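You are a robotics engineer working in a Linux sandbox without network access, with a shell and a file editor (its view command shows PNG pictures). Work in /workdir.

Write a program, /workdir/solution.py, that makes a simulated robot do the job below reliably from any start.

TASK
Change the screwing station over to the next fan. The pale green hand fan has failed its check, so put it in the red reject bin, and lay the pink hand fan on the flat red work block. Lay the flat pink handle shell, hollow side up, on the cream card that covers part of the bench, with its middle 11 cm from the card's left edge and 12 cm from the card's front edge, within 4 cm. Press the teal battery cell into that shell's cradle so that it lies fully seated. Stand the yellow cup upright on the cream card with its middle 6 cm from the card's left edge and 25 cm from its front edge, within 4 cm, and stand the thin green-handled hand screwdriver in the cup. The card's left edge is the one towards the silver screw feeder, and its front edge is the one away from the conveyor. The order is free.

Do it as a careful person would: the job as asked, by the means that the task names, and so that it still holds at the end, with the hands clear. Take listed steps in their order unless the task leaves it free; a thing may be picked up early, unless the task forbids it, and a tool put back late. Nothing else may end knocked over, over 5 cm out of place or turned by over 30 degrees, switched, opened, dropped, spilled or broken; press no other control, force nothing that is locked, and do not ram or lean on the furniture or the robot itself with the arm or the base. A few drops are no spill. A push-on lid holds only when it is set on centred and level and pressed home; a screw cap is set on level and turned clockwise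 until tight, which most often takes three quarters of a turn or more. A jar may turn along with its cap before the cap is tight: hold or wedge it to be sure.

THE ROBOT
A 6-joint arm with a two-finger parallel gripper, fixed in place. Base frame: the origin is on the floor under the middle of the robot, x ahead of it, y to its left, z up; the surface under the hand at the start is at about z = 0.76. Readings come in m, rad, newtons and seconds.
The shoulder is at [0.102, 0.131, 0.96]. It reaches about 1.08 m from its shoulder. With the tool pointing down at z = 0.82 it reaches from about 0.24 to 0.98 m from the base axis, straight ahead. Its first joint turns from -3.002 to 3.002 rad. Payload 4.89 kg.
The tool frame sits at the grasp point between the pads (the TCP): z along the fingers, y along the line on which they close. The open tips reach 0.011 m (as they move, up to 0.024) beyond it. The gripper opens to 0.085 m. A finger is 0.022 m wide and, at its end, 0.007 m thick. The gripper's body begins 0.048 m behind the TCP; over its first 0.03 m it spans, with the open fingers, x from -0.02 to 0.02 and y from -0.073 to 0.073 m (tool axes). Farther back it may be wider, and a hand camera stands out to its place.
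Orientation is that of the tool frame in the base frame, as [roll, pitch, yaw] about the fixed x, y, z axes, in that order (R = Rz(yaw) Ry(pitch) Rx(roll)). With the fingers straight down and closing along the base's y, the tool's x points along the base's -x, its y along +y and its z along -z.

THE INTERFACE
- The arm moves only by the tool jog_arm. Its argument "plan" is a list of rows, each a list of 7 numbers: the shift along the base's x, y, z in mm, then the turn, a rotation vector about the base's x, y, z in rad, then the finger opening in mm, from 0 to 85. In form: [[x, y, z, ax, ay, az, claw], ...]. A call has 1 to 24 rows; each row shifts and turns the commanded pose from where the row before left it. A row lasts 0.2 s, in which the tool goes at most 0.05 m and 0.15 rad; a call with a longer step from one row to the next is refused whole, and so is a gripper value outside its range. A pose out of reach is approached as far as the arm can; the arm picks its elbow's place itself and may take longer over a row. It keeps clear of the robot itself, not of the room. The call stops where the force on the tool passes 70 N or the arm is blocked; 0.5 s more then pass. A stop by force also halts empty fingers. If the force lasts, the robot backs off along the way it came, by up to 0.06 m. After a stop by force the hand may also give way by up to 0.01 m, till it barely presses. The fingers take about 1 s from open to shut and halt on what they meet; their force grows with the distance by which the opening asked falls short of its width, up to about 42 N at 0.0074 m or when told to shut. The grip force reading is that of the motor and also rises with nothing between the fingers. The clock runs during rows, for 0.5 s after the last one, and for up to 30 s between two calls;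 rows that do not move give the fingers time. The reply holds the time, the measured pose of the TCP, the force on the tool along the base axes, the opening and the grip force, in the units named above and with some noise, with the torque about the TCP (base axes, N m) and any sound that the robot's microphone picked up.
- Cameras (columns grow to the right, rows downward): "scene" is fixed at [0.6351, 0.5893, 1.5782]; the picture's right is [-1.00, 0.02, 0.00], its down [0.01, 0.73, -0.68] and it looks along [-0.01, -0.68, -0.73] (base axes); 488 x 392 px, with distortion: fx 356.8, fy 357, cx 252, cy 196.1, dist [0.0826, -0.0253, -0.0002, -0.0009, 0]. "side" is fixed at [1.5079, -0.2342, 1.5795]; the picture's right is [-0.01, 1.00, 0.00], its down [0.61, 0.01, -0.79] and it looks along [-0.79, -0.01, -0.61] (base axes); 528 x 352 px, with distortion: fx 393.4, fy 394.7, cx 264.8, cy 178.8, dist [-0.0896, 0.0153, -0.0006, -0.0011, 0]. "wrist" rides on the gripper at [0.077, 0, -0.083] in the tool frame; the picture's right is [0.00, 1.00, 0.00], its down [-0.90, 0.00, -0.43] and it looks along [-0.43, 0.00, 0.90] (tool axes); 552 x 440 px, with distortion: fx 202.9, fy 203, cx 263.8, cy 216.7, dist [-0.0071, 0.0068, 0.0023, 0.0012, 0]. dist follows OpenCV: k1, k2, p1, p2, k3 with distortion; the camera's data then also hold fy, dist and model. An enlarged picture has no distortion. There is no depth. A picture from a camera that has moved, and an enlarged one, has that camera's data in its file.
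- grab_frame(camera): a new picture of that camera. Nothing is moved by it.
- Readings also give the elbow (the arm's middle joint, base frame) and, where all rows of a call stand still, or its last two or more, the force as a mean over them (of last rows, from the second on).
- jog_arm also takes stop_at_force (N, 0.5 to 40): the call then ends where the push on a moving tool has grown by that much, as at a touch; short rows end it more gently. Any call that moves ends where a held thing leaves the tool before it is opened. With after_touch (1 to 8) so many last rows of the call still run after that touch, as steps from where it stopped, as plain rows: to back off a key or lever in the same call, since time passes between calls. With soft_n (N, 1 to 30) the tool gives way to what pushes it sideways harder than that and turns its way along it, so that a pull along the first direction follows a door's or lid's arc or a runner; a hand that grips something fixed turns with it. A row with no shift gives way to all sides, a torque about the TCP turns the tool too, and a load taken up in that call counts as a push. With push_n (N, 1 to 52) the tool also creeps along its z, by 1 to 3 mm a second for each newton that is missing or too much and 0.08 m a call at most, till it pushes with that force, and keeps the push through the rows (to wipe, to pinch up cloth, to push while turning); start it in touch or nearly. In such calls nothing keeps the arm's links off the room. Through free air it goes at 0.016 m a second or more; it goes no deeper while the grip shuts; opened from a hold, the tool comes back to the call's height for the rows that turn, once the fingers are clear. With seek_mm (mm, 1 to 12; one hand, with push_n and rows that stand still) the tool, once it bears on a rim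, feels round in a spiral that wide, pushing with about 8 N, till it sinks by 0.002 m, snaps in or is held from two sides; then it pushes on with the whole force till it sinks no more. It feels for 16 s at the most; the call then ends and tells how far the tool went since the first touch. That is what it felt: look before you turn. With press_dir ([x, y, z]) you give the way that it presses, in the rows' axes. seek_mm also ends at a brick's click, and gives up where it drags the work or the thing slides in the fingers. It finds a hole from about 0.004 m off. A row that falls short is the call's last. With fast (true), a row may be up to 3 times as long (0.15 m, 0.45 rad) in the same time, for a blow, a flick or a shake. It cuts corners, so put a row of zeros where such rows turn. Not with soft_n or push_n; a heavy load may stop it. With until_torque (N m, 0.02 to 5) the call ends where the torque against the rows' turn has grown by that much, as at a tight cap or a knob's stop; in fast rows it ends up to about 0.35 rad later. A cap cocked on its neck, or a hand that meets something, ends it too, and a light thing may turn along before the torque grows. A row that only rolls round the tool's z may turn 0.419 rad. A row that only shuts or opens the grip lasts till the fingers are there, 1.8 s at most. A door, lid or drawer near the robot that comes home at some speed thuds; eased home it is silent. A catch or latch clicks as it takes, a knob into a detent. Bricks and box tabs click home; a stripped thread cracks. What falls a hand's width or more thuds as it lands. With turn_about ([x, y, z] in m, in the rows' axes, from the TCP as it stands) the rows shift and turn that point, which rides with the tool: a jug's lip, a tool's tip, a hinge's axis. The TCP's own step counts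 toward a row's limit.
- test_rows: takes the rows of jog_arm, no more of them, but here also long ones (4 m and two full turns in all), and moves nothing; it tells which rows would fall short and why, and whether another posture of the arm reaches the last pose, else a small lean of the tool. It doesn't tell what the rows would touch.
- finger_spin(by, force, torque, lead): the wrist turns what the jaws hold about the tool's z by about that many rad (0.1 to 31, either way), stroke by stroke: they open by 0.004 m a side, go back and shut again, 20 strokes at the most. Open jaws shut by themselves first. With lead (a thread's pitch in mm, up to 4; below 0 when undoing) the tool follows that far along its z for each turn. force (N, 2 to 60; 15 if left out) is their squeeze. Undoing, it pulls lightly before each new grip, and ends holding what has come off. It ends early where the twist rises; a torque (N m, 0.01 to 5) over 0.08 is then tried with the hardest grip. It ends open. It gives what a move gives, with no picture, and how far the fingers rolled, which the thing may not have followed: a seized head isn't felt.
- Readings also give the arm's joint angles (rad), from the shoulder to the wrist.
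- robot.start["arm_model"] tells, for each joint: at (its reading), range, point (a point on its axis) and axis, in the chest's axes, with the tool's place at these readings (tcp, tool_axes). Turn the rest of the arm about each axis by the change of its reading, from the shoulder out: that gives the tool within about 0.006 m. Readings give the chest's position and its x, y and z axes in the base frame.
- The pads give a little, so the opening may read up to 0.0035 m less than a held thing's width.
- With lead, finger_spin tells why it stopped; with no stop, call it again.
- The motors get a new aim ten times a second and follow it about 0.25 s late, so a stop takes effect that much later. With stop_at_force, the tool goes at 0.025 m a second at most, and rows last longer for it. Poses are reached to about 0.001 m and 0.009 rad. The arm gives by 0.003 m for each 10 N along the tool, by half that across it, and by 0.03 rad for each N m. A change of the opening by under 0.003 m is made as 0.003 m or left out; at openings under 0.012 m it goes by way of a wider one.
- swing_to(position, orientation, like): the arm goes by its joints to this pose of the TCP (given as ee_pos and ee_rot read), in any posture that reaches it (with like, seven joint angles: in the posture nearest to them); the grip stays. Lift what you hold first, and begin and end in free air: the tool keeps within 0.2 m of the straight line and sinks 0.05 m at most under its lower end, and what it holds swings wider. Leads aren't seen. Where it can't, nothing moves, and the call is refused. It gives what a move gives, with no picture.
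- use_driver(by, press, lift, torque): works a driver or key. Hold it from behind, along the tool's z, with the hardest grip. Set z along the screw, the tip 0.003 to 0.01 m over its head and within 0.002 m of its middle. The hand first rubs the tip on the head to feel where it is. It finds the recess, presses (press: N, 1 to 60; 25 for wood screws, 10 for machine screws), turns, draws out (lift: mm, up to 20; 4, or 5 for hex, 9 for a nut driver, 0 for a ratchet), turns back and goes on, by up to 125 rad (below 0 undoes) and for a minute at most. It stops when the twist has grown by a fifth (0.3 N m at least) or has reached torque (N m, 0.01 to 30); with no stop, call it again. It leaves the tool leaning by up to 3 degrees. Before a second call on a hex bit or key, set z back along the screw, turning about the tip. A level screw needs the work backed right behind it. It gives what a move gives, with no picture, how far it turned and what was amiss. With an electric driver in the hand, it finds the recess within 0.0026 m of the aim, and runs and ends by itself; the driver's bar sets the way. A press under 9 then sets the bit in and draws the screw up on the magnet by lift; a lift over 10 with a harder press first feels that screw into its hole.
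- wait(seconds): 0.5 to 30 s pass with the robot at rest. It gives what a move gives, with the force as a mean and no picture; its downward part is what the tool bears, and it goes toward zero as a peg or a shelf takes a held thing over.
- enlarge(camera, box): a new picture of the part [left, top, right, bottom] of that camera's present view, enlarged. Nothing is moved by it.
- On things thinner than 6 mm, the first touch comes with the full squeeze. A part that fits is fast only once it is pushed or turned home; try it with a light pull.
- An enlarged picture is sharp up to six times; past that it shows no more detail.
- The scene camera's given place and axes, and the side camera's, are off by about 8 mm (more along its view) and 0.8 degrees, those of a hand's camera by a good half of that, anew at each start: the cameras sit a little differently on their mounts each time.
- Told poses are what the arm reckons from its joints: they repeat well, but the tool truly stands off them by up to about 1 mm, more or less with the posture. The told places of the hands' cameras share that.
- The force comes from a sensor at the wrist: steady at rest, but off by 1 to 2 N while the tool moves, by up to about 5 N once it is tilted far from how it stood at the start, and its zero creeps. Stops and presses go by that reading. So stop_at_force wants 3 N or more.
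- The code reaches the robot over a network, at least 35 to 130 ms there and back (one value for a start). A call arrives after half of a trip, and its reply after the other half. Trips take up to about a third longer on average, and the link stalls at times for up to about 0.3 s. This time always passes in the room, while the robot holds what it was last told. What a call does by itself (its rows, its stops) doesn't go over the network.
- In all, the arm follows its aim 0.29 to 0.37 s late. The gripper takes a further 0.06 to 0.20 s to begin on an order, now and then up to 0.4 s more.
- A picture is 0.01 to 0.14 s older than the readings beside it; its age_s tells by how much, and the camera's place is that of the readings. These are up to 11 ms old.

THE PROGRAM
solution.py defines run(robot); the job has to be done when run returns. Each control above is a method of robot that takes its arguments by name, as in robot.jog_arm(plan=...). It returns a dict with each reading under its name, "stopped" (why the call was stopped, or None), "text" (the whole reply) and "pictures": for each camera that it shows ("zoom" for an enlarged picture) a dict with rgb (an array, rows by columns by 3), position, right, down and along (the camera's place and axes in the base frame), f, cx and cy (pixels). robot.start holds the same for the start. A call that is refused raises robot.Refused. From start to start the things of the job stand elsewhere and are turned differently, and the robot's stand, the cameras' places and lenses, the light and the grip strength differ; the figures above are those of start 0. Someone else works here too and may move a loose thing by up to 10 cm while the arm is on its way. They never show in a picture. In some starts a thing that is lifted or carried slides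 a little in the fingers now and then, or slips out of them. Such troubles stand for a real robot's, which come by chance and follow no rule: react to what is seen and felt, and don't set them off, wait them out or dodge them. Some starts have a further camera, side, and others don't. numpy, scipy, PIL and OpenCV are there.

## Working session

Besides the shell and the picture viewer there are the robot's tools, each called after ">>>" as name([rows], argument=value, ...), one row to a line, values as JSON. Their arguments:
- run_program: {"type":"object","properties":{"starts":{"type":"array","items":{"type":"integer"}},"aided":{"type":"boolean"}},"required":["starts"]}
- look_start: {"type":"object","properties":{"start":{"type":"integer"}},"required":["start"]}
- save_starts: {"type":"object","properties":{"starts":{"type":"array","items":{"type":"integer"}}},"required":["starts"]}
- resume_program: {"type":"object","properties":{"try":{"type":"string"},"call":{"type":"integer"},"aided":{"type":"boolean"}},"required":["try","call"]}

Start 0 reads:
time_s: 0.0
ee_pos: [0.5551, -0.0175, 1.1262]
ee_rot: [3.141, 0.002, 3.142]
wrist_force: [0.0, 0.0, 0.0]
ft_torque: [0.0, 0.0, 0.0]
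grip_width: 0.0853
grip_force: 0.0
joint angles: [-0.309, -0.035, 0.0, 1.648, 1.614, 1.571, -0.309]
elbow: [0.048, 0.011, 1.385]
chest position: [0.0001, -0.0001, 0.96]
chest axes: [[1.0, 0.0002, 0.0], [-0.0002, 1.0, 0.0], [0.0, 0.0, 1.0]]
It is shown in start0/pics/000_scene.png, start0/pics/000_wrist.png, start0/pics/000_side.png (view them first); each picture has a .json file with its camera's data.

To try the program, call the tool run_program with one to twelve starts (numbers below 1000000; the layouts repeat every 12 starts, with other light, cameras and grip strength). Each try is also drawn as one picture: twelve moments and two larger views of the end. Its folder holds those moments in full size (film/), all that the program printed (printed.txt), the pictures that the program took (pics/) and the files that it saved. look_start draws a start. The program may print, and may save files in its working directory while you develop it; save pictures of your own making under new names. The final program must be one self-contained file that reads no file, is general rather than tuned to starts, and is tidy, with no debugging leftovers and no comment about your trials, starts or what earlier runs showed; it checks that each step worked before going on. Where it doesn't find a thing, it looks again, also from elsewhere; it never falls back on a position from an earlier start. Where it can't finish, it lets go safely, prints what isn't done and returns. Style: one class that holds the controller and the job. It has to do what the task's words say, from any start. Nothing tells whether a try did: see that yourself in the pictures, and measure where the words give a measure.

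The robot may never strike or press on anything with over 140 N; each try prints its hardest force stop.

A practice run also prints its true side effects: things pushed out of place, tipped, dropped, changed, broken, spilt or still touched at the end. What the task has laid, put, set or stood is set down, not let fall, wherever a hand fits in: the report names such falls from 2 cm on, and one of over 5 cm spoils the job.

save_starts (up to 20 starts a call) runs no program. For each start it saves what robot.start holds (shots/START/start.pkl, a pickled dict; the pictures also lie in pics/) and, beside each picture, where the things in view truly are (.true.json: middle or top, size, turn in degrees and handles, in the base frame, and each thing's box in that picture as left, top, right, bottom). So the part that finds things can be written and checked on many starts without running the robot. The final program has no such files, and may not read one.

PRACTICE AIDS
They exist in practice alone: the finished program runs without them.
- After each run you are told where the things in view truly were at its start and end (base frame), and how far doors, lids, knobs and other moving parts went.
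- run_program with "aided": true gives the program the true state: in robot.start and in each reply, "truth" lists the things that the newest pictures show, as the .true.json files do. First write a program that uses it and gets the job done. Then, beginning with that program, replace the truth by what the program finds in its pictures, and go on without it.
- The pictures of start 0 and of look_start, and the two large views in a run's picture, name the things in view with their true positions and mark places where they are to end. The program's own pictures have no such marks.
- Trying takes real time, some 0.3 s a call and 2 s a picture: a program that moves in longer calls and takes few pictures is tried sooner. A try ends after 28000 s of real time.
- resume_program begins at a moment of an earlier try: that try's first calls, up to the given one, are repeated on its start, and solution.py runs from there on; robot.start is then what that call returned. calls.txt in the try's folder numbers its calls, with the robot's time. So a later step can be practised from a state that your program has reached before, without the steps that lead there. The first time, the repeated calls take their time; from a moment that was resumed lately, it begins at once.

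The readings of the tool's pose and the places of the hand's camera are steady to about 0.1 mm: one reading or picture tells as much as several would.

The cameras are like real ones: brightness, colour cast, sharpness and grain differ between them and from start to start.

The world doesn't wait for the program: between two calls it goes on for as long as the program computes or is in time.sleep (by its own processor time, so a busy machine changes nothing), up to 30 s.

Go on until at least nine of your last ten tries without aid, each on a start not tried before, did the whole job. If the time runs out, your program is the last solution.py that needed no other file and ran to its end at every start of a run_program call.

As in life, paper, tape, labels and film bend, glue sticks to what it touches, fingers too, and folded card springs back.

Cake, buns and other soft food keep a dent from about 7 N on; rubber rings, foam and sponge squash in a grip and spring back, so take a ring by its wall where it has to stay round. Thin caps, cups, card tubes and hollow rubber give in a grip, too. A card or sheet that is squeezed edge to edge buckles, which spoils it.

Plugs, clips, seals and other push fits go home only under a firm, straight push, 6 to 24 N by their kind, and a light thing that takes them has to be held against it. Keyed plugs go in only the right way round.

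```bash
cd /workdir; ls -laR . | head -50; cat start0/pics/*.json; nproc; free -g; python3 -c "import cv2, numpy, scipy; print(cv2.__version__, numpy.__version__, scipy.__version__)"; pip list 2>/dev/null
```

```text
.:
total 16
drwxr-xr-x  4 agent agent 4096 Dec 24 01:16 .
drwxr-xr-x 22 root  root  4096 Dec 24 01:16 ..
drwxr-xr-x  2 agent agent 4096 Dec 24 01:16 pics
drwxr-xr-x  3 agent agent 4096 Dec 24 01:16 start0

./pics:
total 8
drwxr-xr-x 2 agent agent 4096 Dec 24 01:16 .
drwxr-xr-x 4 agent agent 4096 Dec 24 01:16 ..

./start0:
total 12
drwxr-xr-x 3 agent agent 4096 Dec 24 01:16 .
drwxr-xr-x 4 agent agent 4096 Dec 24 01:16 ..
drwxr-xr-x 2 agent agent 4096 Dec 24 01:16 pics

./start0/pics:
total 980
drwxr-xr-x 2 agent agent   4096 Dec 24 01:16 .
drwxr-xr-x 3 agent agent   4096 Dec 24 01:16 ..
-rw-r--r-- 1 agent agent    277 Jan  1  1970 000_scene.json
-rw-r--r-- 1 agent agent 320809 Jan  1  1970 000_scene.png
-rw-r--r-- 1 agent agent    276 Jan  1  1970 000_side.json
-rw-r--r-- 1 agent agent 288673 Jan  1  1970 000_side.png
-rw-r--r-- 1 agent agent    273 Jan  1  1970 000_wrist.json
-rw-r--r-- 1 agent agent 365287 Jan  1  1970 000_wrist.png
{"position": [0.6351, 0.5893, 1.5782], "right": [-0.9999, 0.017, 0.0], "down": [0.0124, 0.7316, -0.6816], "along": [-0.0116, -0.6815, -0.7317], "f": 356.8, "cx": 252.0, "cy": 196.1, "fy": 357.0, "dist": [0.0826, -0.0253, -0.0002, -0.0009, 0], "model": "radial", "age_s": 0.045}{"position": [1.5079, -0.2342, 1.5795], "right": [-0.0096, 1.0, 0.0], "down": [0.6136, 0.0059, -0.7896], "along": [-0.7896, -0.0076, -0.6136], "f": 393.4, "cx": 264.8, "cy": 178.8, "fy": 394.7, "dist": [-0.0896, 0.0153, -0.0006, -0.0011, 0], "model": "radial", "age_s": 0.046}{"position": [0.4776, -0.0177, 1.2084], "right": [-0.0012, 1.0, 0.0009], "down": [0.9029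, 0.0007, 0.4299], "along": [0.4299, 0.0013, -0.9029], "f": 202.9, "cx": 263.8, "cy": 216.7, "fy": 203.0, "dist": [-0.0071, 0.0068, 0.0023, 0.0012, 0], "model": "radial", "age_s": 0.05}2
               total        used        free      shared  buff/cache   available
Mem:               3           0           3           0           0           3
Swap:              0           0           0
4.12.0 2.3.5 1.16.1
```

View /workdir/start0/pics/000_scene.png

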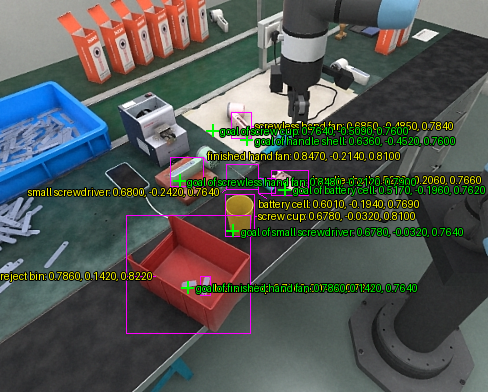

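View /workdir/start0/pics/000_wrist.png

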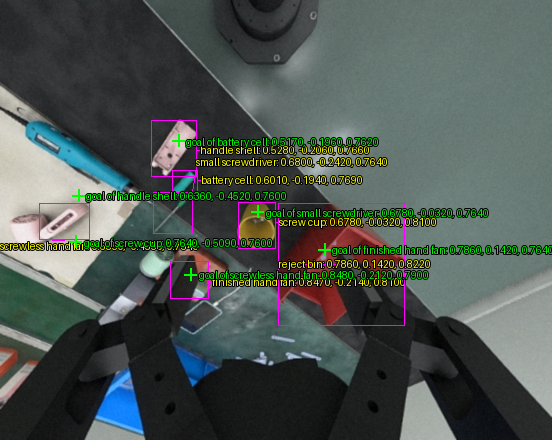

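View /workdir/start0/pics/000_side.png

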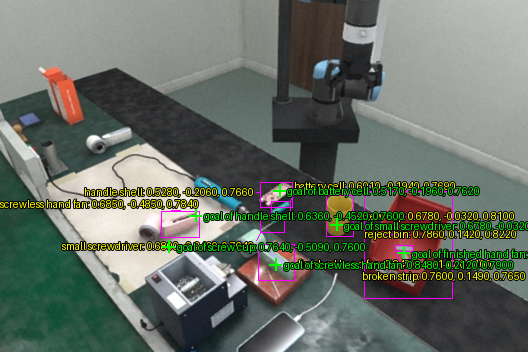

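>>> save_starts(starts=[0,1,2,3,4,5,6,7,8,9,10,11,12,13,14,15,16,17,18,19])

```text
shots/0: start.pkl, pics/000_scene.true.json, pics/000_wrist.true.json, pics/000_side.true.json
shots/1: start.pkl, pics/000_scene.true.json, pics/000_wrist.true.json, pics/000_side.true.json
shots/2: start.pkl, pics/000_scene.true.json, pics/000_wrist.true.json, pics/000_side.true.json
shots/3: start.pkl, pics/000_scene.true.json, pics/000_wrist.true.json, pics/000_side.true.json
shots/4: start.pkl, pics/000_scene.true.json, pics/000_wrist.true.json, pics/000_side.true.json
shots/5: start.pkl, pics/000_scene.true.json, pics/000_wrist.true.json, pics/000_side.true.json
shots/6: start.pkl, pics/000_scene.true.json, pics/000_wrist.true.json, pics/000_side.true.json
shots/7: start.pkl, pics/000_scene.true.json, pics/000_wrist.true.json, pics/000_side.true.json
shots/8: start.pkl, pics/000_scene.true.json, pics/000_wrist.true.json, pics/000_side.true.json
shots/9: start.pkl, pics/000_scene.true.json, pics/000_wrist.true.json, pics/000_side.true.json
shots/10: start.pkl, pics/000_scene.true.json, pics/000_wrist.true.json, pics/000_side.true.json
shots/11: start.pkl, pics/000_scene.true.json, pics/000_wrist.true.json, pics/000_side.true.json
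shots/12: start.pkl, pics/000_scene.true.json, pics/000_wrist.true.json, pics/000_side.true.json
shots/13: start.pkl, pics/000_scene.true.json, pics/000_wrist.true.json, pics/000_side.true.json
shots/14: start.pkl, pics/000_scene.true.json, pics/000_wrist.true.json, pics/000_side.true.json
shots/15: start.pkl, pics/000_scene.true.json, pics/000_wrist.true.json, pics/000_side.true.json
shots/16: start.pkl, pics/000_scene.true.json, pics/000_wrist.true.json, pics/000_side.true.json
shots/17: start.pkl, pics/000_scene.true.json, pics/000_wrist.true.json, pics/000_side.true.json
shots/18: start.pkl, pics/000_scene.true.json, pics/000_wrist.true.json, pics/000_side.true.json
shots/19: start.pkl, pics/000_scene.true.json, pics/000_wrist.true.json, pics/000_side.true.json
```

```bash
cd /workdir; ls -la shots/0 shots/0/pics; cat shots/0/pics/000_scene.true.json; echo; python3 -c "
import pickle
d=pickle.load(open('shots/0/start.pkl','rb'))
for k,v in d.items():
    if k=='pictures':
        for c,p in v.items():
            print(c,{a:(b if a!='rgb' else b.shape) for a,b in p.items()})
    else: print(k,v)
"
```

```text
shots/0:
total 1832
drwxr-xr-x  3 agent agent    4096 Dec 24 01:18 .
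drwxr-xr-x 22 agent agent    4096 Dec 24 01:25 ..
drwxr-xr-x  2 agent agent    4096 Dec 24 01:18 pics
-rw-r--r--  1 agent agent 1863483 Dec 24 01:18 start.pkl

shots/0/pics:
total 984
drwxr-xr-x 2 agent agent   4096 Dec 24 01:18 .
drwxr-xr-x 3 agent agent   4096 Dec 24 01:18 ..
-rw-r--r-- 1 agent agent    277 Jan  1  1970 000_scene.json
-rw-r--r-- 1 agent agent 316766 Jan  1  1970 000_scene.png
-rw-r--r-- 1 agent agent   1921 Jan  1  1970 000_scene.true.json
-rw-r--r-- 1 agent agent    276 Jan  1  1970 000_side.json
-rw-r--r-- 1 agent agent 282925 Jan  1  1970 000_side.png
-rw-r--r-- 1 agent agent   1921 Jan  1  1970 000_side.true.json
-rw-r--r-- 1 agent agent    273 Jan  1  1970 000_wrist.json
-rw-r--r-- 1 agent agent 365474 Jan  1  1970 000_wrist.png
-rw-r--r-- 1 agent agent   1890 Jan  1  1970 000_wrist.true.json
{"time_s": 0.0, "things": [{"name": "finished hand fan", "centre": [0.847, -0.214, 0.81], "size": [0.113, 0.024, 0.04], "yaw": -135.0, "tilt": 0, "foot_top_z": [0.79, 0.83], "box": [170, 157, 203, 186]}, {"name": "reject bin", "top": [0.786, 0.142, 0.764], "size": [0.136, 0.221], "yaw": 58.0}, {"name": "screwless hand fan", "centre": [0.685, -0.485, 0.784], "size": [0.113, 0.024, 0.04], "yaw": -57.0, "tilt": 4, "foot_top_z": [0.76, 0.807], "box": [231, 112, 251, 138]}, {"name": "red work block", "top": [0.848, -0.212, 0.79], "size": [0.135, 0.151], "yaw": -135.0}, {"name": "handle shell", "centre": [0.528, -0.206, 0.766], "size": [0.119, 0.04, 0.012], "yaw": -42.0, "tilt": 0, "foot_top_z": [0.76, 0.772], "box": [271, 170, 308, 195]}, {"name": "cream card cover", "top": [0.615, -0.587, 0.76], "size": [0.4, 0.34], "yaw": -135.0}, {"name": "battery cell", "centre": [0.601, -0.194, 0.769], "size": [0.018, 0.018, 0.065], "yaw": 43.0, "tilt": 90, "foot_top_z": [0.758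, 0.78], "box": [258, 178, 275, 193]}, {"name": "handle shell", "top": [0.517, -0.196, 0.762], "size": [0.084, 0.019], "yaw": -42.0}, {"name": "screw cup", "centre": [0.678, -0.032, 0.81], "size": [0.074, 0.072, 0.1], "yaw": 28.0, "tilt": 0, "foot_top_z": [0.76, 0.86], "box": [225, 194, 254, 236]}, {"name": "small screwdriver", "centre": [0.68, -0.242, 0.764], "size": [0.01, 0.009, 0.155], "yaw": -136.0, "tilt": 90, "foot_top_z": [0.76, 0.769], "box": [226, 164, 258, 189]}, {"name": "screw cup", "top": [0.678, -0.032, 0.764], "size": [0.039, 0.039], "yaw": 28.0}, {"name": "reject bin", "centre": [0.786, 0.142, 0.822], "size": [0.15, 0.235, 0.125], "yaw": 58.0, "tilt": 0, "foot_top_z": [0.76, 0.885], "handles": [[0.883, 0.082, 0.825]], "box": [126, 215, 250, 333]}, {"name": "broken strip", "centre": [0.76, 0.149, 0.765], "size": [0.05, 0.014, 0.002], "yaw": 83.0, "tilt": 0, "foot_top_z": [0.764, 0.766], "box": [200, 276, 210, 295]}]}
stopped None
text time_s: 0.0
ee_pos: [0.5551, -0.0175, 1.1262]
ee_rot: [3.141, 0.002, 3.142]
wrist_force: [0.0, 0.0, 0.0]
ft_torque: [0.0, 0.0, 0.0]
grip_width: 0.0853
grip_force: 0.0
joint angles: [-0.309, -0.035, 0.0, 1.648, 1.614, 1.571, -0.309]
elbow: [0.048, 0.011, 1.385]
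chest position: [0.0001, -0.0001, 0.96]
chest axes: [[1.0, 0.0002, 0.0], [-0.0002, 1.0, 0.0], [0.0, 0.0, 1.0]]
time_s 0.0
ee_pos [0.5551, -0.0175, 1.1262]
ee_rot [3.141, 0.002, 3.142]
wrist_force [0.0, 0.0, 0.0]
ft_torque [0.0, 0.0, 0.0]
grip_width 0.0853
grip_force 0.0
joint angles [-0.309, -0.035, 0.0, 1.648, 1.614, 1.571, -0.309]
elbow [0.048, 0.011, 1.385]
chest position [0.0001, -0.0001, 0.96]
chest axes [[1.0, 0.0002, 0.0], [-0.0002, 1.0, 0.0], [0.0, 0.0, 1.0]]
scene {'position': array([0.6351, 0.5893, 1.5782]), 'right': array([-0.9999,  0.017 ,  0.    ]), 'down': array([ 0.0124,  0.7316, -0.6816]), 'along': array([-0.0116, -0.6815, -0.7317]), 'f': 356.8, 'cx': 252.0, 'cy': 196.1, 'fy': 357.0, 'dist': array([ 0.0826, -0.0253, -0.0002, -0.0009,  0.    ]), 'model': 'radial', 'age_s': 0.045, 'rgb': (392, 488, 3)}
wrist {'position': array([ 0.4776, -0.0177,  1.2084]), 'right': array([-1.2e-03,  1.0e+00,  9.0e-04]), 'down': array([9.029e-01, 7.000e-04, 4.299e-01]), 'along': array([ 0.4299,  0.0013, -0.9029]), 'f': 202.9, 'cx': 263.8, 'cy': 216.7, 'fy': 203.0, 'dist': array([-0.0071,  0.0068,  0.0023,  0.0012,  0.    ]), 'model': 'radial', 'age_s': 0.05, 'rgb': (440, 552, 3)}
side {'position': array([ 1.5079, -0.2342,  1.5795]), 'right': array([-0.0096,  1.    ,  0.    ]), 'down': array([ 0.6136,  0.0059, -0.7896]), 'along': array([-0.7896, -0.0076, -0.6136]), 'f': 393.4, 'cx': 264.8, 'cy': 178.8, 'fy': 394.7, 'dist': array([-0.0896,  0.0153, -0.0006, -0.0011,  0.    ]), 'model': 'radial', 'age_s': 0.046, 'rgb': (352, 528, 3)}
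arm_model {'at': [-0.30962, -0.03543, 0.0, 1.64829, 1.61408, 1.57027, -0.30945], 'range': [[-2.96706, 2.96706], [-1.65806, 1.95477], [0.0, 0.0], [0.03491, 2.86234], [-1.15192, 4.76475], [-2.96706, 2.96706], [-3.05433, 3.05433]], 'point': [[0.06, 0.0, 0.0], [0.102, 0.1314, 0.0], [0.102, 0.1314, 0.0], [0.0478, 0.0112, 0.4247], [0.4208, -0.1081, 0.4082], [0.4595, 0.0129, 0.4082], [0.5549, -0.0176, 0.3083]], 'axis': [[0.0, 0.0, 1.0], [0.3047, 0.9525, 0.0], [0.0, 0.0, 0.0], [0.3047, 0.9525, 0.0], [-0.3047, -0.9525, 0.0], [-0.9525, 0.3047, -0.0011], [0.0012, 0.0001, -1.0]], 'slides': [False, False, False, False, False, False, False], 'tcp': [0.5551, -0.0176, 0.1663], 'tool_axes': [[-1.0, 0.0002, -0.0012], [0.0002, 1.0, 0.0001], [0.0012, 0.0001, -1.0]]}
```

```bash
cd /workdir; cat > show.py <<'E'
import json,pickle,glob,numpy as np
for s in range(20):
    d=pickle.load(open(f'shots/{s}/start.pkl','rb'))
    print('=====',s,d['ee_pos'],d['ee_rot'],d['chest position'],list(d['pictures']), d['pictures']['scene']['position'], d['pictures']['wrist']['f'],d['pictures']['wrist']['rgb'].shape,d['pictures']['scene']['rgb'].shape)
    seen=set()
    for f in glob.glob(f'shots/{s}/pics/*.true.json'):
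        for t in json.load(open(f))['things']:
            k=(t['name'],'top' in t)
            if k in seen: continue
            seen.add(k)
            if s<13 and t['name']!='broken strip' and not ('top' in t and t['name'] in('reject bin','screw cup')): print('  ',t['name'],'TOP' if 'top' in t else '',t.get('centre',t.get('top')),t['size'],t['yaw'],t.get('tilt',''))
E
python3 show.py
```

```text
===== 0 [0.5551, -0.0175, 1.1262] [3.141, 0.002, 3.142] [0.0001, -0.0001, 0.96] ['scene', 'wrist', 'side'] [0.6351 0.5893 1.5782] 202.9 (440, 552, 3) (392, 488, 3)
   finished hand fan  [0.847, -0.214, 0.81] [0.113, 0.024, 0.04] -135.0 0
   screwless hand fan  [0.685, -0.485, 0.784] [0.113, 0.024, 0.04] -57.0 4
   red work block TOP [0.848, -0.212, 0.79] [0.135, 0.151] -135.0 
   handle shell  [0.528, -0.206, 0.766] [0.119, 0.04, 0.012] -42.0 0
   cream card cover TOP [0.615, -0.587, 0.76] [0.4, 0.34] -135.0 
   battery cell  [0.601, -0.194, 0.769] [0.018, 0.018, 0.065] 43.0 90
   handle shell TOP [0.517, -0.196, 0.762] [0.084, 0.019] -42.0 
   screw cup  [0.678, -0.032, 0.81] [0.074, 0.072, 0.1] 28.0 0
   small screwdriver  [0.68, -0.242, 0.764] [0.01, 0.009, 0.155] -136.0 90
   reject bin  [0.786, 0.142, 0.822] [0.15, 0.235, 0.125] 58.0 0
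===== 1 [0.5396, -0.1523, 1.1411] [-3.141, 0.002, 3.141] [0.0, 0.0002, 0.9598] ['scene', 'wrist', 'side'] [ 1.5109 -0.2731  1.7099] 202.9 (440, 552, 3) (392, 488, 3)
   finished hand fan  [0.847, -0.214, 0.81] [0.113, 0.024, 0.04] -135.0 0
   screwless hand fan  [0.685, -0.485, 0.784] [0.113, 0.024, 0.04] -57.0 4
   red work block TOP [0.848, -0.212, 0.79] [0.135, 0.151] -135.0 
   handle shell  [0.451, -0.104, 0.766] [0.119, 0.04, 0.012] 44.0 0
   cream card cover TOP [0.615, -0.587, 0.76] [0.4, 0.34] -135.0 
   battery cell  [0.601, -0.194, 0.769] [0.018, 0.018, 0.065] 43.0 90
   handle shell TOP [0.44, -0.114, 0.762] [0.084, 0.019] 44.0 
   screw cup  [0.699, -0.043, 0.81] [0.074, 0.072, 0.1] -68.0 0
   small screwdriver  [0.68, -0.242, 0.764] [0.01, 0.009, 0.155] -136.0 90Traceback (most recent call last):
  File "/workdir/show.py", line 11, in <module>
    if s<13 and t['name']!='broken strip' and not ('top' in t and t['name'] in('reject bin','screw cup')): print('  ',t['name'],'TOP' if 'top' in t else '',t.get('centre',t.get('top')),t['size'],t['yaw'],t.get('tilt',''))
                                                                                                                                                                                         ~^^^^^^^^
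KeyError: 'size'
```

```bash
cd /workdir; mkdir -p v; cat > mont.py <<'E'
import cv2,numpy as np,sys
def mont(files,out,cols=3,scale=1.0):
    ims=[cv2.imread(f) if isinstance(f,str) else f for f in files]
    ims=[cv2.resize(i,None,fx=scale,fy=scale,interpolation=cv2.INTER_CUBIC) if scale!=1 else i for i in ims]
    h=max(i.shape[0] for i in ims);w=max(i.shape[1] for i in ims)
    rows=(len(ims)+cols-1)//cols
    M=np.zeros((rows*h,cols*w,3),np.uint8)
    for k,i in enumerate(ims):
        M[k//cols*h:k//cols*h+i.shape[0],k%cols*w:k%cols*w+i.shape[1]]=i
    cv2.imwrite(out,M)
if __name__=='__main__':
    mont(sys.argv[4:],sys.argv[1],int(sys.argv[2]),float(sys.argv[3]))
E
python3 mont.py v/a.png 3 1.2 shots/{0,1,2,3,4,5}/pics/000_scene.png; python3 mont.py v/b.png 3 1.2 shots/{6,7,8,9,10,11}/pics/000_scene.png
```

```text
(no output)
```

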